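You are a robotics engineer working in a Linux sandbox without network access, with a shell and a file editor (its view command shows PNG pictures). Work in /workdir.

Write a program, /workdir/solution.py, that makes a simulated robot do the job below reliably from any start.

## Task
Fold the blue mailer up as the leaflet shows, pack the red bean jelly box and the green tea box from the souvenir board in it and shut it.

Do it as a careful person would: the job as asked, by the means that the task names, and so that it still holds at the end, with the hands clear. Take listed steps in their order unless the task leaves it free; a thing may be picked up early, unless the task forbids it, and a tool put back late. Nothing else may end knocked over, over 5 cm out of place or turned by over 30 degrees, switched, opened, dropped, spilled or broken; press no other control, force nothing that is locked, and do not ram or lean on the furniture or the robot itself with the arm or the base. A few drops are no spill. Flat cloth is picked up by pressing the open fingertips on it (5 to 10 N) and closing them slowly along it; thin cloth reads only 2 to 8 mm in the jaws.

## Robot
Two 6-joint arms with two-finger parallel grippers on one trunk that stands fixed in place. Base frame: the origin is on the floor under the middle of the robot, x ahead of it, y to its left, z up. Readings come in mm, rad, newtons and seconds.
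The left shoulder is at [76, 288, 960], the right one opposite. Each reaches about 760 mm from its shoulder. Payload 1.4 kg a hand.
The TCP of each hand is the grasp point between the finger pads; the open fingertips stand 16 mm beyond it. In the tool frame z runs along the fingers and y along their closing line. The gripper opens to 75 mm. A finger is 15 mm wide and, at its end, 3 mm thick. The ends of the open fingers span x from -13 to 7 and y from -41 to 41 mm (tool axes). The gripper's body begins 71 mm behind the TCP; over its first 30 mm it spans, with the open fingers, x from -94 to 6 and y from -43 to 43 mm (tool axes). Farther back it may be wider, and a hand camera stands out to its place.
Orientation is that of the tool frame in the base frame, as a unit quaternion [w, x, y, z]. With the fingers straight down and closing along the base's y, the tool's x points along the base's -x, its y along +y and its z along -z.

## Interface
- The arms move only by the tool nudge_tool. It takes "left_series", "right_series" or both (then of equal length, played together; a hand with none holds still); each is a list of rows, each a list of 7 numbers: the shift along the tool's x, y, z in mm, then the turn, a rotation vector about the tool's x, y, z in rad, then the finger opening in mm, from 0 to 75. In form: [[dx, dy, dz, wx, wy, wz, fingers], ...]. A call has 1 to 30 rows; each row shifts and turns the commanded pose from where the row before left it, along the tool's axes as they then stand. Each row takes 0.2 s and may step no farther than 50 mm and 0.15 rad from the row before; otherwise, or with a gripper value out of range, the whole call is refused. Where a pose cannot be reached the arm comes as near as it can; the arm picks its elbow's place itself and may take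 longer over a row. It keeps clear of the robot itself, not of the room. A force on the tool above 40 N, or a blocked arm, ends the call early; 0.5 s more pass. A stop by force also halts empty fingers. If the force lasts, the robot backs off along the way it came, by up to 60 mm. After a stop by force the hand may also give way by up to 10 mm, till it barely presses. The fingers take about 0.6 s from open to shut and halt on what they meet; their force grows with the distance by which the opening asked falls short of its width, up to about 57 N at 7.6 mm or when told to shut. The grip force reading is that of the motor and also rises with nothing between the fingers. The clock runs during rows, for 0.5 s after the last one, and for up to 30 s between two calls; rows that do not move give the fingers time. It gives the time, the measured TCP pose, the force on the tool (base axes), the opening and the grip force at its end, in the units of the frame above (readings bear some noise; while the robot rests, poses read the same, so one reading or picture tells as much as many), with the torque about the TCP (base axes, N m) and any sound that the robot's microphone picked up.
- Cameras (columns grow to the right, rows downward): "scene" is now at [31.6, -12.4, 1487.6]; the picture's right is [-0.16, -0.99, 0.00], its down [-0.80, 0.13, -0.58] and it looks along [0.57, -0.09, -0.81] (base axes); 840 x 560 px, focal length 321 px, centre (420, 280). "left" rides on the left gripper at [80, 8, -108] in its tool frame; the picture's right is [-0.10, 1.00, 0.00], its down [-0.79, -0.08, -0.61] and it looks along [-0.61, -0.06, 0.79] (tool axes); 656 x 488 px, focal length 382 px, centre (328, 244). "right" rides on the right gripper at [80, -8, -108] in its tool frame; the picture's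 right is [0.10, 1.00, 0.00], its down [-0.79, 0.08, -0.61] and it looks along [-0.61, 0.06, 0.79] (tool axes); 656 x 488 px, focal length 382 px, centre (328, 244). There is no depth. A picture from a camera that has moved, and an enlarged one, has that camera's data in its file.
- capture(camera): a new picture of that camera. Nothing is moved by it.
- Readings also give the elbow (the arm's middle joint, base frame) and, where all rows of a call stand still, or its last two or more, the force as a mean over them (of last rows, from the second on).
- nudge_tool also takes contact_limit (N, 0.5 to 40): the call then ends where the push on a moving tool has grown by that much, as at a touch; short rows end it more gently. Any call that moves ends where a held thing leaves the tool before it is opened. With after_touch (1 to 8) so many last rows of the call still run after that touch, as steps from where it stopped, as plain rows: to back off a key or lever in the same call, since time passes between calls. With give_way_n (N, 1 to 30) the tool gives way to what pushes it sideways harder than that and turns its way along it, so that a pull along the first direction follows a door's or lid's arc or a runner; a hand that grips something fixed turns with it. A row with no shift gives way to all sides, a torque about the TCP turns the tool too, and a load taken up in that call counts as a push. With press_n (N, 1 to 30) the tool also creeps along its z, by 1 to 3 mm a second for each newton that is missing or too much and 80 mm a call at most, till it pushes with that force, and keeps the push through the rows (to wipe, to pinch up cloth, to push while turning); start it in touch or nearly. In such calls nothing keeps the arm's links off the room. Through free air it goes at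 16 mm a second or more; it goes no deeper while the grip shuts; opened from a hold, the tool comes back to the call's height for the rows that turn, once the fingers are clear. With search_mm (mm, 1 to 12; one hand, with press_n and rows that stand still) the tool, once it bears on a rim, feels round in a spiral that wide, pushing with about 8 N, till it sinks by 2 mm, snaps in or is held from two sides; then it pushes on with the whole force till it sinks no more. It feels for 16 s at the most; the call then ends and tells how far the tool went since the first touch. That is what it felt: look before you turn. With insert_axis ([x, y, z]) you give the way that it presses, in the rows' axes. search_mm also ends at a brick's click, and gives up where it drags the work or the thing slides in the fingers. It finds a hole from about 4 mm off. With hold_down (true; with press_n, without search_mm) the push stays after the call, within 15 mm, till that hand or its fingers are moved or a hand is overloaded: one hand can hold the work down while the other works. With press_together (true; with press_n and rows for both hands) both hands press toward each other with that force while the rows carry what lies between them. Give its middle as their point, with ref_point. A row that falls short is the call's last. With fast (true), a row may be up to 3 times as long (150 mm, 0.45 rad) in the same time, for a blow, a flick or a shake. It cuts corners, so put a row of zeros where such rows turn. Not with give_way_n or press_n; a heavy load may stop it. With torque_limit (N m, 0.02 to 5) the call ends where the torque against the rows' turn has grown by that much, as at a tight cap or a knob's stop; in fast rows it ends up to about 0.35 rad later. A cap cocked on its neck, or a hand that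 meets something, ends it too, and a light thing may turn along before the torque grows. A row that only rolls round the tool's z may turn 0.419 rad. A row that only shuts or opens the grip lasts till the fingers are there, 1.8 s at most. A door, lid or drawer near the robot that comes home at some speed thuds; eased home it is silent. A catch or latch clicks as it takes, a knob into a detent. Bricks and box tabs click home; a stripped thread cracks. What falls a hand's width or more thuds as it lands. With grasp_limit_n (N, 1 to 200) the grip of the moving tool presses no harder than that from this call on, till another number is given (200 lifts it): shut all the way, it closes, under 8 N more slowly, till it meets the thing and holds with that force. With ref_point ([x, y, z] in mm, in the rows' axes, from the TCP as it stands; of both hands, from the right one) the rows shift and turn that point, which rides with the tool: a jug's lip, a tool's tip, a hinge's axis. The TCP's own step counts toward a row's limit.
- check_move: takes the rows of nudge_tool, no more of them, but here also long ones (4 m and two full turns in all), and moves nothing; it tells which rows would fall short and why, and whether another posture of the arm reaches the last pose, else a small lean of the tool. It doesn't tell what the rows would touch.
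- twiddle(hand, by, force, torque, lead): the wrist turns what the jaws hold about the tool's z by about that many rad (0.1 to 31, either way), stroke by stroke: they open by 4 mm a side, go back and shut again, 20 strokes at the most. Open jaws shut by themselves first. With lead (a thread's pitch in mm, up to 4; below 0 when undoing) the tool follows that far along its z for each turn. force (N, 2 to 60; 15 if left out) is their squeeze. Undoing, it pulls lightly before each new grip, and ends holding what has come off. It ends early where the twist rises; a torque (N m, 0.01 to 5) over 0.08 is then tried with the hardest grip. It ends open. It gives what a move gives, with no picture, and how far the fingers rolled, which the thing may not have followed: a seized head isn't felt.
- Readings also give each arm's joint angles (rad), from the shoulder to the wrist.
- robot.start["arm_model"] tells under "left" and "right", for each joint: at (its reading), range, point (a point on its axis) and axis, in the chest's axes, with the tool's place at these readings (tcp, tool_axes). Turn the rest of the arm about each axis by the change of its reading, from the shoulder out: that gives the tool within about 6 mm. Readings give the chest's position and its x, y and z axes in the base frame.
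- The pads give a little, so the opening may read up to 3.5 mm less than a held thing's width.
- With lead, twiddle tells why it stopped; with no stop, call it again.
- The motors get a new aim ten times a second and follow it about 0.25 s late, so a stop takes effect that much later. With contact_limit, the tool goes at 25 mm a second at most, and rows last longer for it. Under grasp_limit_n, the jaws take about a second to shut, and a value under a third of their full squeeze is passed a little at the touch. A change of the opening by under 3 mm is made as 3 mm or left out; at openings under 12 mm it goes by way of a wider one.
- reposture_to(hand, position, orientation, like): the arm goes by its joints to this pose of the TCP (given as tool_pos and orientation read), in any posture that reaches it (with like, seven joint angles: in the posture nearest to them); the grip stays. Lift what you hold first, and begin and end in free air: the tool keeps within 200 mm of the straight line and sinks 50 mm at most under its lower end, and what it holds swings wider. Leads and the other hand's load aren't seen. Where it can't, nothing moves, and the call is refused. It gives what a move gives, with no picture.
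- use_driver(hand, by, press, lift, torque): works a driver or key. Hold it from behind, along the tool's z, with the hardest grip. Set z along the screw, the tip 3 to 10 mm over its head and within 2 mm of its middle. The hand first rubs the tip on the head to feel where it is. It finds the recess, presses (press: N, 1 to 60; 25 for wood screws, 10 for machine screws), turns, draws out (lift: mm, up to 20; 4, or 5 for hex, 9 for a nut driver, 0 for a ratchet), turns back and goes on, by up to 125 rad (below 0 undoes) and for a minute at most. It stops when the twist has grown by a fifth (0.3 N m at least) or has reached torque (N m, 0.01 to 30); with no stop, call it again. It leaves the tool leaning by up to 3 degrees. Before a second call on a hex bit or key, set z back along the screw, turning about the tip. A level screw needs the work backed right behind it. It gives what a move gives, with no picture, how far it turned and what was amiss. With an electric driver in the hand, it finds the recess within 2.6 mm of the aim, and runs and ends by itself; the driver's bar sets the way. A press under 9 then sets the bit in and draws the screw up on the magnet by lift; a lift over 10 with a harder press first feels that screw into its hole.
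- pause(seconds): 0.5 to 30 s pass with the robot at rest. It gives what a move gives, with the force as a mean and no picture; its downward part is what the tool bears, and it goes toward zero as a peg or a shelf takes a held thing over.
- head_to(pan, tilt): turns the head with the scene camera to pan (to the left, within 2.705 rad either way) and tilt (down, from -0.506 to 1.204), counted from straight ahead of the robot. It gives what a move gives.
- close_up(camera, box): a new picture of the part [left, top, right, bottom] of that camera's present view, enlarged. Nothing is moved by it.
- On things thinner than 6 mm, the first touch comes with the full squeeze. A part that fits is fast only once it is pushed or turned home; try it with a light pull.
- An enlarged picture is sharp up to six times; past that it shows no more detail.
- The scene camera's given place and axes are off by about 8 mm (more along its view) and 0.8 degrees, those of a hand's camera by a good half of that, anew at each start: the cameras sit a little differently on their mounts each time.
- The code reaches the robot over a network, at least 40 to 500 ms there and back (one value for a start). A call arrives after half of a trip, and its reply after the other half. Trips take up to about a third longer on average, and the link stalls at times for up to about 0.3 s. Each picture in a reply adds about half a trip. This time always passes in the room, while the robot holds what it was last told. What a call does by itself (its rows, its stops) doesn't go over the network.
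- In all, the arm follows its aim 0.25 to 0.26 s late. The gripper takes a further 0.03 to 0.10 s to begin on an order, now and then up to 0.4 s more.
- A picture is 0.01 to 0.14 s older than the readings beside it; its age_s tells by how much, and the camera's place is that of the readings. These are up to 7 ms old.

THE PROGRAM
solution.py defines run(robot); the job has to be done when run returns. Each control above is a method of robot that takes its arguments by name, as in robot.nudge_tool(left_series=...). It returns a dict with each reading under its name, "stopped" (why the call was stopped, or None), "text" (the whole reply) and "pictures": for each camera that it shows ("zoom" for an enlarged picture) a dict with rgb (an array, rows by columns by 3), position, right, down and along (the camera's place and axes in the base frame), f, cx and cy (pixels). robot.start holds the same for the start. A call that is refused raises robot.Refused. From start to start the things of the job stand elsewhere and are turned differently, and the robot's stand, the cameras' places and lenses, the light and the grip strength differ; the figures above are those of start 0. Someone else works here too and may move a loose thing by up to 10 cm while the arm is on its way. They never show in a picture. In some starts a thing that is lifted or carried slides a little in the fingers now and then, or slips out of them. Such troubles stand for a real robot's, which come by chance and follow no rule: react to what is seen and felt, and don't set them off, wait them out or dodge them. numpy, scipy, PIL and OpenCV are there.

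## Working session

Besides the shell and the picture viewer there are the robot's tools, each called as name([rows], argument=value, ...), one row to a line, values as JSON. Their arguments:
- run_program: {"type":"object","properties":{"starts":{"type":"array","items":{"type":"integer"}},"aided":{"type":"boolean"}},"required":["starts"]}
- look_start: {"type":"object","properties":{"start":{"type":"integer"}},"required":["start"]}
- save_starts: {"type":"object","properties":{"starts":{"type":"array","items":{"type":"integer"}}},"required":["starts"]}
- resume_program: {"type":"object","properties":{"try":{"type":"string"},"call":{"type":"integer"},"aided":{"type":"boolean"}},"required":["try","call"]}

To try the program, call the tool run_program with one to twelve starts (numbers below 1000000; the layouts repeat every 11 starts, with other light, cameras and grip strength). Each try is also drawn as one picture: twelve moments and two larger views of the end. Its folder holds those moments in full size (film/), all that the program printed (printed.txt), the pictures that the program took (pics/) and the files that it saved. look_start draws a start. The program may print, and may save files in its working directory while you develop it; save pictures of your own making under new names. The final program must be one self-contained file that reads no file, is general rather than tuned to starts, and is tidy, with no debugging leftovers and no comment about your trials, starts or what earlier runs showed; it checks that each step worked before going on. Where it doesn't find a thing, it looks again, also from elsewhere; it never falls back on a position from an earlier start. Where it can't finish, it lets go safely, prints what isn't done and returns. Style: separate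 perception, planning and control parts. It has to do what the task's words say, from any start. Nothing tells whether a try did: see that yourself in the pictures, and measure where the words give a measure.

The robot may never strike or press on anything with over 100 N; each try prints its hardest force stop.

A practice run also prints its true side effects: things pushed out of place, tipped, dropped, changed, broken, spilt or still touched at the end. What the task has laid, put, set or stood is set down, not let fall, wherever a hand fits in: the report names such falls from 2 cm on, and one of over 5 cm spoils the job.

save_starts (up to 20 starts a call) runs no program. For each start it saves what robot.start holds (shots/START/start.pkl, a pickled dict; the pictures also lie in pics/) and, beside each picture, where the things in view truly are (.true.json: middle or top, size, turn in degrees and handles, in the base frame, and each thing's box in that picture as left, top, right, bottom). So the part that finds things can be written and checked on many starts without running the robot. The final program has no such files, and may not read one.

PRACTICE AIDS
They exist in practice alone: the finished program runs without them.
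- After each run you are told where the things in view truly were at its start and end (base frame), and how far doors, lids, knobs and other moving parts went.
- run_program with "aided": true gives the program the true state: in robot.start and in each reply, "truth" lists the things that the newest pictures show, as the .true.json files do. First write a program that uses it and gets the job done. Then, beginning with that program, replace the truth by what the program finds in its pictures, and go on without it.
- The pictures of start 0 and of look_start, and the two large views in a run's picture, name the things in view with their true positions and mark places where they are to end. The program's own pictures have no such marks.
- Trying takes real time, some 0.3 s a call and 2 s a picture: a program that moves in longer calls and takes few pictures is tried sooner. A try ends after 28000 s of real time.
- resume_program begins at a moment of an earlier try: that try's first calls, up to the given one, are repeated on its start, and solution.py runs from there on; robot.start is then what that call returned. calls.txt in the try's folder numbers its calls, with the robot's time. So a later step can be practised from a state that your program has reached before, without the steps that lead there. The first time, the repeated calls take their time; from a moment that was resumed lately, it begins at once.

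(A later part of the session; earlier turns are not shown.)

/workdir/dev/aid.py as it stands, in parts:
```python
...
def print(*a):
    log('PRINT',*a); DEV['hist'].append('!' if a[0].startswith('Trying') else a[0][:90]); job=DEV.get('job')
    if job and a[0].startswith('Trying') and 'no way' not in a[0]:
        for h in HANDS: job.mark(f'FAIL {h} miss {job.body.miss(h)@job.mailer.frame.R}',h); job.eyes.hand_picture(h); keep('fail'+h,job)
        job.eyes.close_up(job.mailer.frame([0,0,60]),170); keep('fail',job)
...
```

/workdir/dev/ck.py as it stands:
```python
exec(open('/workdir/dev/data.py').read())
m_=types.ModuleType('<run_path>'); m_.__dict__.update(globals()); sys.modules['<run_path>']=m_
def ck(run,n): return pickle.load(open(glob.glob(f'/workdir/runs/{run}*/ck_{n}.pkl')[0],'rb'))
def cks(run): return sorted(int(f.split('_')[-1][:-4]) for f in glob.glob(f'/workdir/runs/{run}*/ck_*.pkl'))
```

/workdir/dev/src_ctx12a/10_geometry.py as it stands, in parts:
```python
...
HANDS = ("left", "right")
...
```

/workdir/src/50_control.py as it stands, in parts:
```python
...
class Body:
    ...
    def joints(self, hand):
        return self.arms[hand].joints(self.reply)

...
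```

```bash
cd /workdir; for s in 35 36 37 41 43; do echo "== $s"; awk '/STEP pack/{p=1} /STEP fold in the lid/{p=0} p' runs/085_start$s/log.txt | grep -v "^GOOD gre.*XXX" | cut -c1-165 | sed 's/array//g' | head -34; done
```

```text
== 35
STEP pack the red bean jelly box: right 5.2 5.2 #537 t=986
  above #542 [164 206  57] g75/0 F4,3
  gripped #548 [162 210  15] g35/4 F2,3
  carried #554 [-30  20 100] g34/5 F6,1
  over #557 [-28  19  35] g34/5 F7,2
  down #558 [-28  18   9] g34/4 F3,3
  off #559 [-33  24  93] g44/0 F5,1
SAW #565 0.81  
GOOD red (([407.2, 145.5]), 5, ([84.9, 34.8, 21. ])) err [ 0.7 -0.3  0. ]
GOOD gre (([ 551.2, -161.9]), -13, ([79.8, 44.8, 21.3])) err [ 2.5  0.2 -0.5]
STEP pack the green tea box: right 4.0 4.0 #572 t=1035
  above #577 [263 186  61] g75/0 F1,2
  gripped #581 [263 186  17] g47/4 F2,2
  SOUND 583 thud
  STOP 583 stopped in row 25 (right hand): the held thing left the tool; the commanded pose is now th
  carried #588 [ 29   9 107] g0/0 F2,1
PRINT Trying to pack the green tea box: the box is not in the fingers as it should be
  FAIL left miss [0. 0. 0.] #588 [-365 -161  222] g0/36 F1,2 back=89 front=89 gt=180 gw=-9 gx=372 gy=60 gz=759 innerL=91 outerL=90 outerR=90 rw=-176 rx=400 ry=140 rz
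  FAIL right miss [-2.4  1.   3.5] #590 [ 29   9 107] g0/0 F2,1 innerR=98
SAW #604 0.77 wingL=-0 
GOOD gre (([382.4,  65.4]), -9, ([75.7, 44.2, 21. ])) err [ 3.8 -0.4 -0.5]
== 36
STEP pack the red bean jelly box: right 1.6 1.6 #462 t=1090
  above #465 [435  59  60] g75/0 F2,2
  gripped #470 [435  60  15] g35/6 F2,2
  carried #475 [ 30  10 101] g35/6 F6,2
  over #477 [29  7 41] g35/7 F2,2
  down #478 [31  6 10] g35/6 F5,2
  off #479 [27 12 95] g45/0 F3,1
SAW #484 0.75  
GOOD red (([433.7,  63.4]), -3, ([84.7, 35.5, 21. ])) err [2.7 0.2 0.5]
GOOD gre (([ 517.5, -425.5]), 34, ([75.2, 41.2, 20.9])) err [ 0.7 -0.7  0.5]
STEP pack the green tea box: right 2.5 2.5 #491 t=1148
  above #496 [516 103  59] g75/0 F6,2
  gripped #502 [517 109  15] g42/7 F4,2
  carried #509 [-28  -3 101] g42/7 F9,2
  down #516 [519 101   9] g42/8 F4,2
  off #517 [519 107  93] g52/0 F5,2
PRINT Trying to pack the green tea box: the right hand is held up
  FAIL left miss [-0.1  0.2  6.1] #517 [-402 -161  236] g0/37 F2,5 gw=-147 gx=486 gy=-433 gz=757 innerL=85 outerL=90 outerR=90 rw=179 rx=396 ry=56 rz=755 topL=95 top
  FAIL right miss [ 1.3  2.  -1.2] #519 [519 107  93] g52/0 F5,2 
SAW #533 0.68 lid=56 wingL=-9 wingR=-10 x=418 y=89 yaw=-90 
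GOOD gre (([ 511.8, -429. ]), 33, ([75.2, 41.1, 20.8])) err [ 1.  -1.1  0.5]
STEP pack the green tea box: left inf inf #537 t=1234
PRINT Trying to pack the green tea box: no way was found to pack the green tea box
SAW #547 0.73  
GOOD gre (([ 511.8, -429. ]), 33, ([75.2, 41.1, 20.8])) err [ 1.  -1.2  0.5]
STEP pack the green tea box: left inf inf #551 t=1254
PRINT Trying to pack the green tea box: no way was found to pack the green tea box
SAW #561 0.73  
GOOD gre (([ 511.8, -429. ]), 33, ([75.2, 41.1, 20.8])) err [ 1.  -1.2  0.5]
STEP pack the green tea box: left inf inf #565 t=1273
PRINT Trying to pack the green tea box: no way was found to pack the green tea box
SAW #575 0.73  
GOOD gre (([ 511.8, -429. ]), 33, ([75.2, 41.1, 20.8])) err [ 1.  -1.2  0.5]
STEP pack the green tea box: left inf inf #579 t=1293
== 37
STEP pack the red bean jelly box: right 1.6 1.6 #489 t=956
  above #494 [407  11  63] g75/0 F1,2
  gripped #498 [406   6  14] g33/6 F4,2
  carried #504 [ 28   9 101] g33/6 F3,3
  over #507 [29  8 38] g33/7 F3,2
  down #508 [30  6  9] g33/7 F5,3
  off #509 [27 11 96] g43/0 F6,3
SAW #514 0.66 y=105 yaw=-84 
GOOD red (([430.7,  64.3]), 3, ([84.6, 33.7, 21. ])) err [-1.4 -0.   0. ]
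GOOD gre (([ 502. , -397.3]), 29, ([68.9, 39.3, 20.5])) err [0.5 0.6 0. ]
STEP pack the green tea box: right 3.3 3.3 #521 t=1002
  above #523 [510  19  58] g75/0 F4,2
  gripped #527 [508  18  12] g38/6 F2,3
  STOP 528 stopped in row 6 (right hand): the held thing left the tool; the commanded pose is now the
PRINT Trying to pack the green tea box: the box is not in the fingers as it should be
  FAIL left miss [-0.3 -0.2 -0. ] #529 [-406 -100  236] g0/41 F1,2 gw=-149 gx=482 gy=-404 gz=750 innerL=96 outerL=90 outerR=90 rw=-178 rx=422 ry=59 rz=748 topL=83 to
  FAIL right miss [-1.4  0.4  1. ] #531 [508  20  75] g0/16 F2,1 
SAW #544 0.68  
GOOD gre (([ 497.4, -397.2]), 32, ([68.9, 39.3, 20.5])) err [-0.2  0.7  0. ]
STEP pack the green tea box: right 3.3 3.3 #548 t=1034
  above #553 [511  15  59] g75/0 F2,2
  gripped #559 [508  16  15] g39/4 F2,2
  carried #566 [-29  -1 104] g39/4 F5,3
  over #568 [-29  -3  41] g39/3 F5,2
  down #569 [-29  -4  11] g39/4 F8,3
  off #570 [-30  -1  93] g49/0 F3,2
SAW #575 0.63  
GOOD gre (([423. , 133.3]), 5, ([75.8, 39.7, 21. ])) err [-5.3 -0.9  0. ]
== 41
STEP pack the red bean jelly box: left 3.6 3.6 #555 t=1082
  above #562 [350  10  60] g75/0 F1,4
PRINT Trying to pack the red bean jelly box: the box is not where it was seen
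  FAIL left miss [-0.8  0.  -2.4] #563 [350  10  60] g75/0 F1,4 back=89 bearR=90 fearR=90 front=89 gw=-98 gx=542 gy=-160 gz=758 innerL=87 innerR=98 outerR=90 rw=-98 
  FAIL right miss [-2.6 -1.9  0. ] #565 [ 675 -165  226] g30/0 F4,1 outerL=90 topL=92
SAW #579 0.82  
GOOD red (([ 450.8, -143.5]), 83, ([89.1, 35. , 21. ])) err [ 1.4  0.4 -0.5]
GOOD gre (([ 548.5, -155.9]), 83, ([68.5, 37.3, 20. ])) err [2.  0.4 0. ]
STEP pack the red bean jelly box: left 3.6 3.6 #587 t=1115
  above #593 [348   9  55] g75/0 F10,2
  gripped #597 [352   9  16] g37/5 F3,2
  STOP 599 stopped (left hand): the held thing left the tool; the commanded pose is now the measured 
  carried #603 [-28   7 103] g0/18 F3,1
PRINT Trying to pack the red bean jelly box: the box is not in the fingers as it should be
  FAIL left miss [-0.2 -0.4 -0.9] #603 [-28   7 103] g0/18 F3,1 ry=-144
  FAIL right miss [-1.2 -0.9  1.3] #605 [ 676 -163  227] g46/0 F1,3 
SAW #618 0.84  
GOOD red (([ 451. , -140.9]), 84, ([88.9, 35. , 21. ])) err [ 1.6  0.1 -0.5]
GOOD gre (([ 548.5, -156. ]), 83, ([68.4, 37.3, 20. ])) err [2.  0.4 0. ]
STEP pack the red bean jelly box: left 3.6 3.6 #626 t=1159
  above #632 [347   9  60] g75/0 F5,3
  gripped #636 [349  10  16] g38/4 F6,2
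  carried #641 [-29   7 104] g36/7 F5,3
  over #644 [-28   8  43] g36/7 F4,2
  down #645 [-27   9  16] g36/7 F7,2
  off #646 [-24  14  99] g46/0 F4,2
SAW #650 0.82 x=431 yaw=-85 
GOOD red (([433.5, 230.4]), 2, ([84.8, 35.3, 21. ])) err [ 2.4  0.5 -0.5]
GOOD gre (([ 548.4, -155.9]), 83, ([68.4, 37.3, 20. ])) err [1.9 0.4 0. ]
STEP pack the green tea box: right 11.9 11.9 #657 t=1202
  SLIDE [450. 120.] -69 via [440. 162.] -77
  taken #665 [ 58 -56  46] g3/50 F3,2
  there #667 [159 -29  46] g3/50 F14,2
SAW #674 0.74 x=449 y=120 yaw=-68 
== 43
STEP pack the red bean jelly box: right 2.7 2.7 #538 t=1191
  above #543 [223 208  54] g75/0 F5,3
  gripped #549 [198 213  26] g34/4 F12,3
  STOP 552 stopped in row 23 (right hand): the held thing left the tool; the commanded pose is now th
  carried #556 [ 29  10 103] g0/43 F12,1
PRINT Trying to pack the red bean jelly box: the box is not in the fingers as it should be
  FAIL left miss [0. 0. 0.] #556 [-326 -155  221] g0/40 F1,12 back=89 front=89 gw=9 gx=566 gy=-46 gz=761 innerL=87 innerR=98 outerL=90 outerR=90 rw=5 rx=396 ry=99 rz
  FAIL right miss [-0.3  0.5  1. ] #558 [ 29  10 103] g0/43 F12,1 
SAW #572 0.85  
GOOD red (([396.1, 105. ]), 6, ([84.8, 33.8, 21. ])) err [-2.3 -0.3  0.5]
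GOOD gre (([569.2, -37.4]), 11, ([75.6, 43.1, 21. ])) err [-0.8  0.3  0. ]
STEP pack the green tea box: right 4.0 4.0 #579 t=1252
  above #581 [164 194  62] g75/0 F10,5
  gripped #587 [164 195  18] g44/9 F6,4
  carried #594 [-28   9 106] g43/6 F16,5
  over #596 [-27   7  43] g43/6 F9,5
  down #597 [-31   8  14] g43/6 F6,5
  off #598 [-30   8  92] g53/0 F7,5
SAW #603 0.82 lid=1 
GOOD gre (([406.6, 177.2]), -7, ([77.7, 43. , 21. ])) err [-0.9 -0.2  0. ]
```

```bash
cd /workdir && cat > /tmp/a.py <<'E'
exec(open('/workdir/dev/ck.py').read())
for s in range(33,44):
    run=f'085_start{s}'; E={h:[] for h in HANDS}
    for n in cks(run):
        b=ck(run,n)[0].body
        for h in HANDS: E[h].append(np.degrees(b.drives[h].command-b.joints(h)))
    print(s,*[np.median(np.abs(E[h]),0) for h in HANDS],open(f'runs/{run}/calls.txt').read().count('reposture'))
E
OMP_NUM_THREADS=1 python /tmp/a.py; grep -h -E "SHORT|REFUSED" runs/085_*/log.txt | cut -c1-200 | head; echo == 40; grep -A3 "STEP fold up the front" runs/085_start40/log.txt | head -5 | cut -c1-160; echo == 35; tail -22 runs/085_start35/log.txt | cut -c1-140; echo == 43; grep -E "STEP|SLIDE|SAW|taken" runs/085_start43/log.txt | cut -c1-120 | sed -n 20,38p
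```

```text
33 [0.2 0.7 0.5 0.4 0.3 0.3] [0.2 0.8 0.6 0.4 0.4 0.4] 11
34 [0.5 0.5 0.5 0.3 0.4 0.4] [0.5 0.5 0.5 0.4 0.4 0.5] 9
35 [0.2 0.7 0.7 0.5 0.3 0.5] [0.3 0.6 0.5 0.3 0.3 0.3] 12
36 [0.5 0.7 0.3 0.4 0.4 0.4] [0.2 0.5 0.6 0.4 0.4 0.4] 9
37 [0.2 0.6 0.5 0.6 0.4 0.3] [0.5 0.7 0.5 0.4 0.3 0.5] 10
38 [0.3 0.7 0.5 0.4 0.2 0.4] [0.2 0.7 0.3 0.3 0.4 0.2] 16
39 [0.1 0.6 0.6 0.5 0.4 0.4] [0.2 0.8 0.6 0.5 0.3 0.4] 6
40 [0.2 0.6 0.2 0.5 0.3 0.3] [0.4 0.5 0.6 0.4 0.3 0.3] 8
41 [0.2 0.6 0.5 0.3 0.4 0.4] [0.2 0.6 0.6 0.4 0.3 0.4] 17
42 [0.4 0.5 0.6 0.5 0.3 0.4] [0.2 0.5 0.3 0.6 0.3 0.5] 15
43 [0.4 0.4 0.6 0.5 0.3 0.3] [0.2 0.5 0.6 0.3 0.3 0.4] 9
  SHORT 129 left hand out of reach, approached as far as the arm can row 24 (row 24: the arm would meet the other arm; short by 3.0 mm and 0.0 rad)
  SHORT 129 left hand out of reach, approached as far as the arm can row 23 (row 23: the arm would meet the other arm; short by 6.0 mm and 0.017 rad)
  SHORT 149 left hand out of reach, approached as far as the arm can row 24 (row 24: the arm would meet the other arm; short by 5.0 mm and 0.0 rad)
== 40
STEP fold up the front wall: left inf inf #158 t=296
PRINT Trying to fold up the front wall: no way was found to fold up the front wall
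SAW #168 0.95  
STEP fold up the front wall: left inf inf #168 t=315
PRINT Trying to fold up the front wall: no way was found to fold up the front wall
== 35
  bent #690 [ 38 104 170] g2/51 F7,15
  open #692 [ 36  26 196] g28/0 F4,15
  v #693 [ 35 -11 174] g28/0 F6,14
  v #694 [ 35 -24 155] g28/0 F4,14
  v #695 [ 35 -25 146] g28/0 F5,15
  v #696 [ 35 -23 138] g28/1 F6,15
SAW #706 0.92 lid=5 tuck=61 yaw=-100 
STEP tuck the lid in: right 6.1 6.1 #706 t=1264
  drift [403.9 120.9 745.2]
  s #720 [-25  58 195] g75/0 F3,13
  s #723 [-26  22 173] g63/0 F3,14
  s #726 [-25   4 143] g56/1 F3,14
  s #729 [-27  -8 130] g46/2 F9,14
  s #732 [-27 -22 111] g46/2 F7,13
  s #735 [-27 -30  92] g46/3 F4,13
  s #738 [-28 -32  84] g45/2 F8,12
  in #738 [-28 -32  84] g45/2 F8,12
SAW #747 0.77 lid=87 tuck=91 wingL=98 ERR lid+20 tuck-13
STEP shut the lid: left 0.0 0.0 #747 t=1327
  home #754 [ -2 -31  86] g0/38 F25,6
SAW #760 0.89  ERR lid+10 tuck-9
PRINT The mailer is folded up, packed and shut.
== 43
SAW #204 0.92 back=89 bearL=-14 bearR=-15 innerL=-0 
STEP fold in the ear bearL: left inf inf #204 t=455
  SLIDE [395. 150.] -96 via [405. 284.] -77
  taken #210 [-32 -67  42] g2/56 F3,4
SAW #218 0.73 back=73 bearL=-18 tuck=6 wingL=-5 wingR=0 x=394 y=150 yaw=-95 
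STEP fold in the ear bearL: left 11.4 11.4 #218 t=492
  SLIDE [380. 200.] -82 via [384. 188.] -92
  taken #225 [-29 -66  45] g2/56 F6,4
SAW #232 0.74 tuck=3 wingR=-4 x=381 y=200 yaw=-82 ERR wingL-6
STEP fold in the ear bearL: left 39.2 39.2 #232 t=524
  SLIDE [380. 150.] -89 via [359. 196.] -85
  taken #239 [-60 -67  44] g2/56 F6,5
SAW #246 0.73 y=155 yaw=-88 ERR wingL-7
STEP fold in the ear bearL: left 5.5 5.5 #246 t=556
SAW #283 0.73 back=78 bearL=92 tuck=-0 wingL=-8 ERR tuck-8 wingL-8
STEP fold in the ear bearR: right 18.6 18.6 #283 t=636
  SLIDE [395. 150.] -96 via [388. 153.] -92
  taken #291 [-30 -67  44] g2/56 F6,4
SAW #298 0.80 wingR=-6 x=393 y=149 yaw=-96 ERR tuck-8 wingL-8
```

```bash
cd /workdir; ls; wc -l src/*.py; cat src/70_job.py
```

```text
__pycache__
dev
pics
runs
shots
solution.py
src
start0
tmp
    90 src/10_geometry.py
   150 src/20_mailer.py
   162 src/30_arm.py
   146 src/40_vision.py
    58 src/42_scene.py
    54 src/43_goods.py
   186 src/44_tracker.py
   291 src/45_planning.py
   195 src/50_control.py
    45 src/60_hands.py
   165 src/65_eyes.py
   577 src/70_job.py
   209 src/80_steps.py
  2328 total
# ---------------------------------------------------------------------------
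# The job
# ---------------------------------------------------------------------------
def cheapest(routes):
    return min(routes, key=lambda route: route.cost, default=NO_ROUTE)


class Straddles:
    """The ways to set the jaws across a flap: places along its crease, leans in its plane, and either finger inside."""

    def __init__(self, name, places, leans):
        self.name = name
        self.along, self.lean, self.flip = np.array([(a, b, c) for a in places for b in leans for c in SIDES], float).T
        self.axes = np.array([turn(Z, lean) @ axes_from(-Y, y=Z * flip) for lean, flip in zip(self.lean, self.flip)])
        self.corner = TIP - np.outer(np.sign(self.axes[:, 1, 0].round(3)), X) * FINGER_EDGE
        self.cost = (self.lean / 15) ** 2

    def stop(self, mailer, radius, angle, tool, grip, push=NO_PUSH, inner=0.0, under=0.0):
        """The fingertips' leading corner, `inner` towards the inner finger, lies at a radius and angle from the crease.

        The tool stands as if it held the flap at the angle `tool`.
        """
        return Stop(mailer.around(self.name, self.along, radius, angle, under),
                    mailer.crease(self.name).R @ turn(X, tool) @ self.axes, mailer.card(without=[self.name]),
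                    grip, push, self.corner + np.outer(self.flip, Y) * inner)

    def astride(self, mailer, radius, angle, tool):
        """Two stops that bring the open jaws down over the edge of a flap, which may lie aslant between them."""
        slant = (LENGTH[self.name] - radius) * math.sin(math.radians(tool - angle))
        stop = self.stop(mailer, radius, angle, tool, round(abs(slant)) + 17, NO_PUSH, slant / 2)
        return [stop._replace(at=stop.at + Z * (LENGTH[self.name] - radius + 10)), stop]


def poke(mailer, name, along, angle, radius, under=5.0, force=0.0, shift=NO_PUSH):
    """The stop at which the shut fingertips push a panel, which stands at an angle, square to its face."""
    shape = mailer.bent({name: angle})
    push = shape.crease(name).R @ turn(X, angle) @ Z * force
    shape = shape.loaded(name, shape.around(name, along, radius, angle), push)
    return Stop(shape.around(name, along, radius, angle, under) + shift, ANY_AXES, shape.card(), 0, push, BALL)


SET = 0.6                   # the share of a bend that a crease keeps when it is held for a while
OVERBEND = 148
UPRIGHT = 88
# How a side wall is rolled: angles of its three creases, the fingertip's radius, the tool's angle, opening and push.
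ROLL = np.array([(50, 0, 0, 52, 65, 0, 0), (70, 8, 8, 52, 68, 20, 1), (90, 12, 10, 52, 72, 45, 2), (90, 40, 12, 53, 75, 62, 2),
                 (90, 68, 12, 54, 76, 72, 2), (90, 92, 14, 54, 78, 70, 3), (90, 95, 30, 55, 82, 61, 4), (90, 95, 48, 56, 86, 49, 5),
                 (90, 95, 62, 57, 90, 35, 5)])
PLACES = {"front": (-60, -30, 30, 60), "tuck": (-40, 0, 40), "wing": (0,), "fear": (0,)}


class Skills:
    """What the hands can do with the mailer. Each skill has a planner, which lists routes, and carries out one route."""

    def __init__(self, eyes, hands, mailer):
        self.eyes, self.hands, self.body, self.room = eyes, hands, hands.body, hands.room
        self.mailer = mailer
        self.latched = set()
        self.tries, self.jams = Counter(), Counter()
        self.holder, self.parting = "right", []
        self.doubted = np.zeros(3)          # where a hand's camera last missed a box

    def clear(self):
        """Parks both arms; one may have to make way for the other."""
        waiting = [OTHER[self.holder], self.holder]
        for _ in range(4):
            for hand in list(waiting):
                with suppress(Trouble):
                    self.hands.park(hand, self.mailer)
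                    waiting.remove(hand)
            if not waiting:
                return
            self.let_go(waiting)

    def let_go(self, hands=HANDS):
        """Frees the hands from their work: first the one that does not hold the mailer down."""
        body = self.body
        for hand in sorted(hands, key=lambda hand: hand == self.holder):
            with suppress(Trouble):
                body.relax(hand)
                body.move({hand: [Aim(grip=min(75, body.opening(hand) + 16 * (body.opening(hand) > 1)))]}, wait=2, grasp_limit_n=200)
                self.hands.leave(hand, self.mailer)

    def held_routes(self, stops, cost, hands=HANDS):
        return [self.room.held_route(self.body.arms[hand], stops, cost) for hand in hands]

    def prise_routes(self, m, name):
        ways = Straddles(name, PLACES[name.rstrip("LR")], range(-36, 37, 12))
        grip = min(75, LENGTH[name] + 10)
        push = -Z * 27 - m.crease(name).R[:, 1] * 4
        tried = self.tries["raise the flap " + name]
        dip = (-3.2, -4.7, -2.5, -6)[tried % 4]
        stops = [ways.stop(m, -7, 0, 90 + dip, grip, -Z * 2, grip / 2 + 1.5, -CARD / 2)]
        stops += [ways.stop(m, -7, 0, 90 + roll, grip - 7, push, grip / 2 - 1, -CARD / 2) for roll in (dip, 7, 16, 28, 42)]
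        cost = 2 * ways.cost + (tried > 1) * 4 * (ways.along != np.take(np.unique(ways.along), tried, mode="wrap"))
        return self.held_routes(stops, np.where([self.room.support(spot) > 5 for spot in stops[0].point], cost, np.inf))

    def prise(self, route, name):
        """Raises a flat panel: one fingertip presses beside the crease, the other takes the edge, and the hand rolls."""
        m, body = self.mailer, self.body
        _, hand, aims, _ = route
        self.hands.reach(hand, aims[0], m, exactly=True)
        share = body.press(hand, aims[1].push * Z, 36 - 3 * self.jams["raise the flap " + name])
        aims = [aim._replace(push=aim.push * share) for aim in aims]
        body.move({hand: [aims[1]]}, wait=1, grasp_limit_n=12)
        body.move({hand: [Aim(grip=0)]}, wait=2)
        snug = max(body.opening(hand), LENGTH[name]) - 5.5
        self.mark("grip", hand, name)
        body.move({hand: [aim._replace(grip=grip) for aim, grip in zip(aims[2:], (0, 0, snug, snug))]}, step=22)
        self.mark("roll", hand, name)
        last = body.drives[hand].pose
        body.move({hand: [Aim(last, 75, NO_PUSH), Aim(last.shifted(Z * 5 - last.R[:, 2] * 10))]}, step=8, grasp_limit_n=200)
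        self.mailer = m.bent({name: 19})
        self.hands.leave(hand, self.mailer)

    def front_routes(self, m, top=140):
        ways = Straddles("front", PLACES["front"], range(-36, 37, 12))
        now, r = m.angles["front"], LENGTH["front"] - 16
        routes = []
        for first, turned in sorted({(max(now, a), b) for a in (40, 52, 64) for b in (130, 118)}):
            stops = ways.astride(m, r, now, first)
            stops += [ways.stop(m, r, angle, angle, 0, -Z * 3) for angle in np.linspace(first, turned, 6)]
            stops += [ways.stop(m, r, turned + (top - turned) * share, turned, 0, -Z * push, inner)
                      for share, push, inner in ((0.3, 4, -1), (0.65, 5, -3), (1, 7, -4))]
            stops += [ways.stop(m, r, top, turned, 20, NO_PUSH, -10, under) for under in (10, 75)]
            routes += self.held_routes(stops, ways.cost + (first - now) ** 2 / 400 + (130 - turned) / 4)
        return routes

    def fold_front(self, route, name="front"):
        """Takes the raised front wall by its edge, folds it right over and presses it down."""
        m, body = self.mailer, self.body
        _, hand, aims, _ = route
        self.take(hand, aims)
        self.mark("pinch", hand, name)
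        body.move({hand: aims[3:8]}, step=20)
        self.mark("turned", hand, name)
        body.move({hand: aims[8:11]}, step=15, wait=1, grasp_limit_n=8)
        self.overbend(hand, name, -Z, 1.5)
        self.mark("press", hand, name)
        body.move({hand: aims[11:]}, step=10, grasp_limit_n=200)
        self.mailer = m.bent({name: 78})
        self.hands.leave(hand, self.mailer)

    def take(self, hand, aims, squeeze=200):
        """Pinches a flap: over it, astride it, and with it in line with the fingers."""
        body = self.body
        self.hands.reach(hand, aims[0], self.mailer)
        body.settle(hand)
        body.move({hand: [aims[1]]}, step=10, grasp_limit_n=squeeze)
        body.move({hand: [Aim(grip=aims[1].grip - 15 if aims[1].grip > 26 else 0)]}, wait=1)
        body.move({hand: [aims[2]]}, step=10, wait=1)

    def slide_routes(self, m, name, frames):
        ways = Straddles(name, PLACES[name.rstrip("LR")], range(-45, 46, 15))
        now, r = m.angles[name], LENGTH[name] - 22
        routes = []
        for first, last in sorted({(max(now, a), max(now, b)) for a in (42, 62, 80) for b in (42, 65, 88)}):
            rest = max(now, rest_angle(max(first, last)))
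            stops = ways.astride(m, r, now, first)
            stops += [ways.stop(m.moved(frame), r, angle, angle, 0, -Z * 2) for frame, angle in zip(frames, np.linspace(first, last, len(frames)))]
            stops += ways.astride(m.moved(frames[-1]), r, rest, last)[::-1]
            routes += self.held_routes(stops, ways.cost / 2 + (first - now) ** 2 / 300 + (last - now) / 30 + np.linalg.norm(PANELS[name].hinge) / 40)
        return routes

    def slide(self, way):
        """Slides the mailer by a raised flap along a way, or as much of it as one hold allows; tells if it did."""
        m, plans = self.mailer, []
        for frames, fine in ((way[::3], 0), (way[:13:2], 12), (way[:7], 24)):
            route = cheapest(route for name in m.handles() for route in self.slide_routes(m, name, frames))
            plans.append((route.cost + fine, route, frames[-1]))
            if route.cost < 15:
                break
        cost, (_, hand, aims, _), end = min(plans, key=lambda plan: plan[0])
        if not math.isfinite(cost):
            return False
        self.take(hand, aims)
        self.mark("taken", hand)
        self.body.move({hand: aims[3:-2]}, step=20)
        self.body.settle(hand, 4, 2)
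        self.mark("there", hand)
        self.mailer = m.moved(end)
        self.body.relax(hand)
        self.body.move({hand: [aims[-2]._replace(grip=aims[-2].grip - 12), *aims[-2:]]}, step=10)
        self.hands.leave(hand, self.mailer)
        return True

    def lift_routes(self, m):
        ways = Straddles("tuck", PLACES["tuck"], range(-45, 46, 15))
        back, lid, tuck = (m.angles[name] for name in ("back", "lid", "tuck"))
        routes = []
        for first, top in ((a, b) for a in (45, 70) for b in (135, 125, 115)):
            stops = ways.astride(m, 36, tuck, max(tuck, first - back - lid))
            for angle, tool in np.linspace((back, max(back + lid + tuck, first)), (top, top - 10), 8):
                shape = m.bent({"back": angle, "lid": lid if angle == back else 0})
                stops.append(ways.stop(shape, 36, tool - angle - shape.angles["lid"], tool - angle - shape.angles["lid"], 0,
                                       shape.panels["lid"].R[:, 1] * 6 * (angle > back)))
            stops += [ways.stop(m.bent({"back": angle}), 36, -10, -10, 0) for angle in (0.85 * top, 0.7 * top)]
            stops += ways.astride(m.bent({"back": SET * top, "lid": 0}), 36, 3, -5)[::-1]
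            routes += [self.with_holder(m, route, stops, [(x, y, -y / 30) for x in (-60, 0, 60) for y in (-40, -20)], 15)
                       for route in self.held_routes(stops, ways.cost / 2 + np.abs(ways.along) / 20 + (first - 45) / 15 + (135 - top) / 5)]
        return routes

    def lift_lid(self, route):
        """Takes the lid by its raised tuck flap and draws it up, taut, so that the back wall rises with it."""
        body = self.body
        hand, aims = self.hold_for(route)
        self.take(hand, aims)
        self.mark("taken", hand, "back")
        body.move({hand: aims[3:6]}, step=12)
        self.mark("half", hand, "back")
        body.move({hand: aims[6:-4]}, step=12)
        self.mark("up", hand, "back")
        body.move({hand: [Aim(push=NO_PUSH)]})
        body.pause(8)
        self.mark("held", hand, "back")
        body.move({hand: aims[-4:]}, step=15)
        self.end(hand, {"back": 66, "tuck": 5})

    def back_routes(self, m):
        now, routes = m.angles["back"], []
        for x in (-55, 0, 55):
            places = [(now, 115, 30), (now, 115, 12)] + [(a, r, 5, 2.5) for a, r in zip(np.linspace(now + 5, 130, 4), (115, 115, 110, 90))]
            places += [(OVERBEND, 55, 5, 4), (120, 80, 8), (100, 100, 8), (88, 120, 16)]
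            spots = [(side * far, y, abs(side * far - x) / 30) for side in SIDES for far, y in ((115, -30), (140, -44), (185, -38))]
            routes += self.poke_routes(m, [poke(m, "back", x, *place) for place in places], spots, 15)
        return routes

    def overbend(self, hand, name, way, under):
        """Presses a wall, whose ears by now bear on the side panels, just so far over and keeps it there for a while."""
        body, force, held = self.body, 8, 0
        while held < 5:
            body.move({hand: [Aim(push=way * force)]}, wait=5)
            _, y, z = self.mailer.crease(name).local(body.pose(hand)(body.drives[hand].at))
            lack = OVERBEND - math.degrees(math.atan2(z, y) + under / math.hypot(y, z))
            self.mark("%.0f N %.0f" % (force, OVERBEND - lack), hand, name)
            held += lack < 2.5 or force == 19 or held > 0
            force = min(19, force + np.clip(lack - 1, -4, 2.5))

    def fold_back(self, route):
        """A fingertip pushes the back wall over from behind, so far that it springs back no more than to upright."""
        body = self.body
        hand, aims = self.begin(route)
        body.follow(hand, aims[1:2], within=4)
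        body.move({hand: aims[2:-3]}, step=15)
        self.overbend(hand, "back", unit(unit(aims[-4].push) - Z), 4)
        body.move({hand: aims[-3:]}, step=15)
        self.end(hand, {"back": SET * OVERBEND})

    def true_routes(self, m, name):
        now, routes = m.angles[name], []
        for x in (-70, 70):
            for r in (52, 100)[:1 + (name == "back")]:
                places = [(now, r, 25), (now, r, 10), ((now + 92) / 2, r, 5, 1), (92, r, 4, 330 / r), (88, r, 8), (85, r, 16)]
                routes += self.poke_routes(m, [poke(m, name, x, *place) for place in places], [(x, 0, 0) for x in (-50, 0, 50)], 15)
        return routes

    def true_up(self, route, name):
        """Pushes a wall that has sagged until its ears stand on the floor."""
        body = self.body
        hand, aims = self.begin(route)
        body.follow(hand, aims[1:3], within=3)
        body.move({hand: aims[3:4]}, step=8)
        self.mark("push", hand, name)
< truncated lines 289-334 >
...   self.hands.leave(OTHER[hand], mailer)

    def sweep_routes(self, m, name, to, rest):
        now, r = m.angles[name], LENGTH[name] - 10
        way, up = np.sign(to - now), np.sign(m.crease(name).R[2, 0])
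        stops = [poke(m, name, -14 * up, now, radius, way * 14) for radius in (r + 25, r)]
        stops += [poke(m, name, up * np.interp(angle, (0, 90), (-13, -6)), angle, r, way * 5, way * strength(name) / r)
                  for angle in np.linspace(now + way * 8, to, 2 + int(abs(to - now) / 25))]
        stops += [poke(m, name, 0, angle, r, way * under) for angle, under in (((to + rest) / 2, 8), (rest, 18))]
        return self.poke_routes(m, stops, [(-PANELS[name].outward[0] * x, 0, x / 100) for x in (0, 30, 60)], 15)

    def sweep(self, route, name, _, rest):
        """A fingertip sweeps an ear or a wing round, past the angle at which it is to rest."""
        body = self.body
        hand, aims = self.begin(route)
        for aim in aims[1:-2]:
            body.follow(hand, [aim], within=4)
            self.mark("s", hand, name)
        body.pause(8)
        body.move({hand: aims[-2:]}, step=10)
        self.end(hand, {name: rest})

    def raise_routes(self, m, side):
        outer, routes = "outer" + SUFFIX[side], []
        for y in (-35,):
            along = -y * side
            stops = [poke(m, outer, along, 16, radius, radius * math.tan(math.radians(16)) - 8) for radius in (150, 114)]
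            stops += [poke(m, outer, along, angle, 120, 5, 1) for angle in (16, 35, 55, 75, 95)]
            stops += [poke(m, outer, along, angle, 120, under) for angle, under in ((75, 8), (52, 16))]
            routes += [self.with_front_held(m, self.room.route(arm, stops), stops, side, 22) for arm in self.body.arms.values()]
        return routes

    def raise_side(self, route, side):
        """One hand tips the mailer up by its front wall, so that a fingertip of the other gets under a side wall to raise it."""
        m, body = self.mailer, self.body
        hand, aims = self.hold_for(route)
        self.hands.reach(hand, aims[0], self.mailer)
        body.settle(hand)
        down = body.drives[OTHER[hand]].pose
        body.move({OTHER[hand]: [Aim(push=NO_PUSH), Aim(down.shifted(m.frame.R @ [0, 4, 30]))]}, step=8)
        body.settle(OTHER[hand], 3)
        self.mark("lifted", hand, "outer" + SUFFIX[side], pic=True)
        body.follow(hand, aims[1:2])
        body.move({hand: aims[2:3], OTHER[hand]: [Aim(down), Aim(push=-Z * 8)]}, step=6)
        self.mark("under", hand, "outer" + SUFFIX[side])
        body.move({hand: aims[3:-2]}, step=12)
        self.mark("up", hand, "outer" + SUFFIX[side])
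        body.pause(8)
        body.move({hand: aims[-2:]}, step=12)
        self.end(hand, {"outer" + SUFFIX[side]: 50})

    def side_routes(self, m, side):
        outer, top, inner = (part + SUFFIX[side] for part in ("outer", "top", "inner"))
        ways = Straddles(inner, (-25, -12, 0, 12, 25), range(-48, 49, 8))
        now = [m.angles[name] for name in (outer, top, inner)]

        def stop(wall, strip, flap, radius, tool, grip, force=0, under=2):
            shape = m.bent({outer: wall, top: strip, "front": UPRIGHT})
            push = (shape.crease(inner).R @ turn(X, flap) @ Z if flap < 30 else -Z) * force
            return ways.stop(shape, radius, flap, tool - wall - strip, grip, push, grip / 2 + 1, under)

        curl, curls = now[1] + now[2], ROLL[:, 1] + ROLL[:, 2]
        if curl < 45:
            stops = [stop(*now, 52, 66, 0, under=under) for under in (30, 12)]
            stops += [stop(*row) for row in ROLL[ROLL[:, 0] + curls > sum(now) + 15]]
        else:
            radius, tool, grip = (np.interp(curl, curls, ROLL[:, k]) for k in (3, 4, 5))
            stops = [stop(wall, *now[1:], radius, tool - 0.8 * (90 - wall), min(grip + 6, 75), under=5) for wall in np.linspace(now[0], 90, 3)]
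            stops.insert(0, stops[0]._replace(at=stops[0].at + Z * curl / 2.5))
            stops += [stop(*row) for row in ROLL[curls > curl + 10]]
        stops += [stop(90, 90, 90, radius, 90, 30, under=10) for radius in (56, -20)]
        routes = self.held_routes(stops, ways.cost / 4 + np.abs(ways.along) / 25)
        if m.angles["outer" + SUFFIX[-side]] > 80:
            return [self.with_holder(m, route, stops, [(-side * x, y, 0) for x in (30, 55, 90) for y in (-25, 0)]) for route in routes]
        return [self.with_front_held(m, route, stops) for route in routes]

    def with_front_held(self, m, route, stops, side=0, lift=0):
        """Adds the other hand, holding the front wall upright and down, to a route."""
        if not math.isfinite(route.cost):
            return route
        ways = Straddles("front", (-side * 25, -side * 45) if side else (-65, -45, -25, 25, 45, 65), range(-60, 61, 10))
        now = m.angles["front"]
        points = swept(stops).points
        card = Card(points[m.frame.local(points)[:, 1] > -50], {})
        holds = ways.astride(m, 35, now, 85) + [ways.stop(m, 35, UPRIGHT, 85, 0),
                                                ways.stop(m, 35, UPRIGHT, UPRIGHT, 0, -Z * 12 * (not lift))._replace(card=card)]
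        holds += ways.astride(m, 35, max(now, 55), 85)[::-1]
        hold = self.room.held_route(self.body.arms[OTHER[route.hand]], holds, ways.cost / 8 + np.abs(ways.along) / 20,
                                    arm_solid(self.body.arms[route.hand], route.aims))
        return route._replace(cost=route.cost + hold.cost, hold=hold.aims)

    def roll_side(self, route, side):
        """Rolls a raised side wall over the ears and squeezes its tabs home."""
        body = self.body
        hand, aims = self.begin(route)
        body.clicked = False
        for aim in aims[1:-2]:
            body.follow(hand, [aim], within=4)
            self.mark("r", hand, "inner" + SUFFIX[side])
        low = aims[-2].pose.shifted(-Z * 7)
        for attempt in range(3):
            if attempt:
                body.relax(hand)
                body.move({hand: [Aim(grip=30), aims[-3]._replace(push=-Z * 4 * attempt)]}, wait=1, grasp_limit_n=200)
            body.move({hand: [Aim(low, 10, -Z * 4), Aim(grip=0)]}, step=8, wait=2)
            self.mark("sq", hand, "inner" + SUFFIX[side])
            if not body.clicked and body.opening(hand) < 11:
                body.move({hand: [Aim(), Aim(), Aim(push=-Z * 20)]}, wait=5, grasp_limit_n=7)
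                self.mark("top", hand, "inner" + SUFFIX[side])
            if body.clicked:
                break
        if body.clicked or self.mailer.angles["outer" + SUFFIX[side]] > ROLLED:
            self.latched.add(side)
        body.relax(hand)
        body.move({hand: [Aim(grip=30), aims[-2], aims[-1]]}, step=15, grasp_limit_n=200)
        self.end(hand, {part + SUFFIX[side]: 90 for part in ("outer", "top", "inner")} | {"front": UPRIGHT})

    def wing_routes(self, m, name, to, rest):
        now, r = m.angles[name], LENGTH[name] - 10
        low = -16 * np.sign(m.crease(name).R[2, 0])
        stops = [poke(m, name, low, now, radius, 14) for radius in (r + 25, r)]
        stops += [poke(m, name, low, angle, r, 5, 1.8) for angle in np.linspace(now + 8, to, 2 + int((to - now) / 25))]
        stops += [poke(m, name, low, angle, r, under) for angle, under in ((0.8 * to, 8), (rest, 18))]
        return [self.with_front_held(m, self.room.route(arm, stops), stops) for arm in self.body.arms.values()]

    def pack_routes(self, m, good, berth):
        along, lean, skew, tilt, flip, end = np.array(list(product((-12, 0, 12), range(-48, 49, 6), range(-20, 21, 10), (-8, 0, 8), SIDES, SIDES))).T
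        axes = turns(X, tilt) @ turns(Z, skew) @ turns(Y, lean + 180) @ turns(Z, 90 + 90 * flip)
        corner = TIP - np.outer(np.sign(axes[:, 2, 0].round(3)), X) * FINGER_EDGE - np.outer(np.abs(tilt) / 3, -Z)
        there = m.frame.R @ turns(Z, 90 * end)
        width = good.size[1]

        def stop(foot, R, height, grip):
            return Stop(foot + along[:, None] * R[..., 0] + Z * (5 + height), R @ axes, m.card(), grip, NO_PUSH, corner)

        stops = [stop(good.frame.p, good.frame.R, height, grip) for height, grip in ((45, 75), (0, 75), (30, width))]
        stops += [stop(m.frame(berth), there, height, width + wider) for height, wider in ((90, 0), (30, 0), (0, 0), (0, 9), (80, 9))]
        cost = (lean / 30) ** 2 + np.abs(along) / 10 + (skew / 10) ** 2 + np.abs(tilt) / 4
        return [Room(self.room.table).held_route(arm, stops, cost) for arm in self.body.arms.values()]

    def pack(self, route, good, _):
        """Takes a box gently by its sides and sets it down in the mailer, or back where it was if it can't get there."""
        m, body = self.mailer, self.body
        _, hand, aims, _ = route
        self.hands.travel(hand, aims[0].pose, 75, m)
        body.settle(hand)
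        self.mark("above", hand)
        if np.linalg.norm(good.frame.p - self.doubted) > 5 and not self.eyes.is_under_hand(hand, good):
            self.doubted = good.frame.p
            raise Trouble("the box is not where it was seen")
        body.follow(hand, aims[1:2], within=2)
        body.move({hand: [Aim(grip=max(good.size[1:]) + 14)]})
        body.move({hand: [Aim(grip=0)]}, wait=9, grasp_limit_n=6)
        self.mark("gripped", hand)
        try:
            self.check_held(hand, good)
            body.move({hand: [Aim(aims[2].pose), Aim(aims[2].pose.shifted(Z * 30))]}, step=12)
            self.check_held(hand, good)
            self.hands.travel(hand, aims[3].pose, 0, m)
            body.settle(hand)
            self.mark("carried", hand)
            self.check_held(hand, good)
            body.follow(hand, [Aim(aims[4].pose)], within=2)
            self.mark("over", hand)
            self.check_held(hand, good)
        except Trouble:
            if body.opening(hand) > 12:
                self.hands.travel(hand, aims[2].pose, 0, m)
                self.set_down(hand, aims[1].pose)
            raise
        self.set_down(hand, aims[5].pose)
        self.hands.leave(hand, m)

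    def check_held(self, hand, good):
        if not 12 < self.body.opening(hand) < max(good.size[1:]) + 10:
            raise Trouble("the box is not in the fingers as it should be")

    def set_down(self, hand, pose):
        body = self.body
        body.move({hand: [Aim(pose), Aim(push=-Z * 3)]}, step=6)
        self.mark("down", hand)
        body.move({hand: [Aim(pose, min(75, body.opening(hand) + 10), NO_PUSH), Aim(), Aim(), Aim(pose.shifted(Z * 80))]}, step=10, grasp_limit_n=200)
        self.mark("off", hand)

    def with_rim_held(self, m, stops, cost, side):
        return [self.with_holder(m, route, stops, [(side * 90, y, abs(y) / 20) for y in (20, 0, -20)], 13)
                for route in self.held_routes(stops, cost)]

    def bend_routes(self, m):
        lid, tuck, routes = m.angles["lid"], m.angles["tuck"], []
        for side, tool in ((side, tool) for side in SIDES for tool in (55, 42)):
            ways = Straddles("tuck", (side * 10, side * 30), range(-45, 46, 15))
            stops = ways.astride(m, 38, tuck, tuck)
            stops += [ways.stop(m.bent({"lid": a}), 38, b, b, 0) for a, b in [*np.linspace((lid, tuck), (tool - 103, 103), 4), (tool - 56, 56)]]
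            for ahead, bend, force, under in ((0, 58, 0, 4), (13, 70, 3, 2), (19, 85, 4, 2), (24, 100, 4, 2), (28, 112, 4, 2), (15, 66, 0, 10)):
                shape = m.bent({"lid": tool - 58 + ahead, "tuck": bend})
                stops.append(ways.stop(shape, 38, bend, 58 - ahead, 28, shape.panels["tuck"].R[:, 2] * force, -14, under))
            stops += [stops[-1]._replace(at=stops[-1].at + Z * 30)]
            routes += self.with_rim_held(m, stops, ways.cost / 4 + (55 - tool) / 8, side)
        return routes

    def bend_tuck(self, route):
        """The jaws turn the tuck flap as far as the wrist allows, then open and push its edge on round."""
        body = self.body
        hand, aims = self.hold_for(route)
        self.take(hand, aims)
        body.move({hand: aims[3:6]}, step=15)
        self.mark("bent", hand, "tuck")
        body.pause(6)
        body.move({hand: aims[6:8]}, step=15, wait=1)
        self.mark("open", hand, "tuck")
        for aim in aims[8:12]:
            body.move({hand: [aim]}, step=8)
            self.mark("v", hand, "tuck")
        body.settle(hand, 3, 2)
        body.pause(4)
        body.move({hand: aims[12:]}, step=10)
        self.end(hand, {"lid": 14, "tuck": 65})

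    def tuck_routes(self, m):
        lid, tuck, routes = m.angles["lid"], m.angles["tuck"], []
        for side, least in ((side, least) for side in SIDES for least in (-20, -8)):
            ways = Straddles("tuck", (side * 20, side * 40), range(-45, 46, 15))

            def stop(lid, tuck, slack, force=0, under=2, radius=35):
                shape = m.bent({"lid": lid, "tuck": tuck})
                _, y, z = turn(X, tuck) @ Y * radius + Y * 36
                grip = min(75, math.hypot(y, z) + slack)
                return ways.stop(shape, radius, tuck, max(least - lid, math.degrees(math.atan2(z, y)) - 90), grip, shape.panels["tuck"].R[:, 2] * force, grip / 2, under)

            first = stop(lid, tuck, 16, 0, 6)
            stops = [first._replace(at=first.at + Z * 25), first]
            stops += [stop(a, b, 8, 3) for a, b in np.linspace((lid, tuck), (45, 112), 4)[1:]]
            stops += [stop(57, 112, 6, 3), stop(68, 110, 6, 3), stop(74, 108, 6, 3, radius=30), stop(71, 104, 14, radius=30)]
            stops += [stops[-1]._replace(at=stops[-1].at + Z * 35)]
            routes += self.with_rim_held(m, stops, ways.cost / 2 + (20 + least) / 10, side)
        return routes

    def tuck_in(self, route):
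        """The jaws, astride the lid's front edge, squeeze the tuck flap in and lead it down behind the front wall."""
        body = self.body
        hand, aims = self.begin(route)
        for aim in aims[1:-2]:
            body.follow(hand, [aim], within=2.5)
            self.mark("s", hand, "tuck")
        self.mark("in", hand, "tuck", pic=True)
        body.pause(5)
        body.move({hand: aims[-2:]}, step=8)
        self.end(hand, {"lid": 68, "tuck": 104})

    def shut_routes(self, m):
        stops = [poke(m, "lid", 0, m.angles["lid"], 90, under) for under in (25, 10)]
        stops += [poke(m.bent({"tuck": 90}), "lid", 0, 90, 90, under) for under in (5, 30)]
        return [self.room.route(arm, stops) for arm in self.body.arms.values()]

    def shut(self, route):
        """Presses the lid home."""
        body = self.body
        _, hand, aims, _ = route
        self.hands.reach(hand, aims[0], self.mailer)
        body.settle(hand)
        body.move({hand: [aims[1], aims[2]._replace(push=-Z * 4), Aim(push=-Z * 12)]}, step=6, wait=3)
        self.mark("home", hand, "lid", pic=True)
        body.pause(8)
        body.move({hand: [Aim(push=NO_PUSH), aims[3]]}, step=8)
        self.mailer = self.mailer.bent({"lid": 90, "tuck": 90})
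        self.hands.leave(hand, self.mailer)
```

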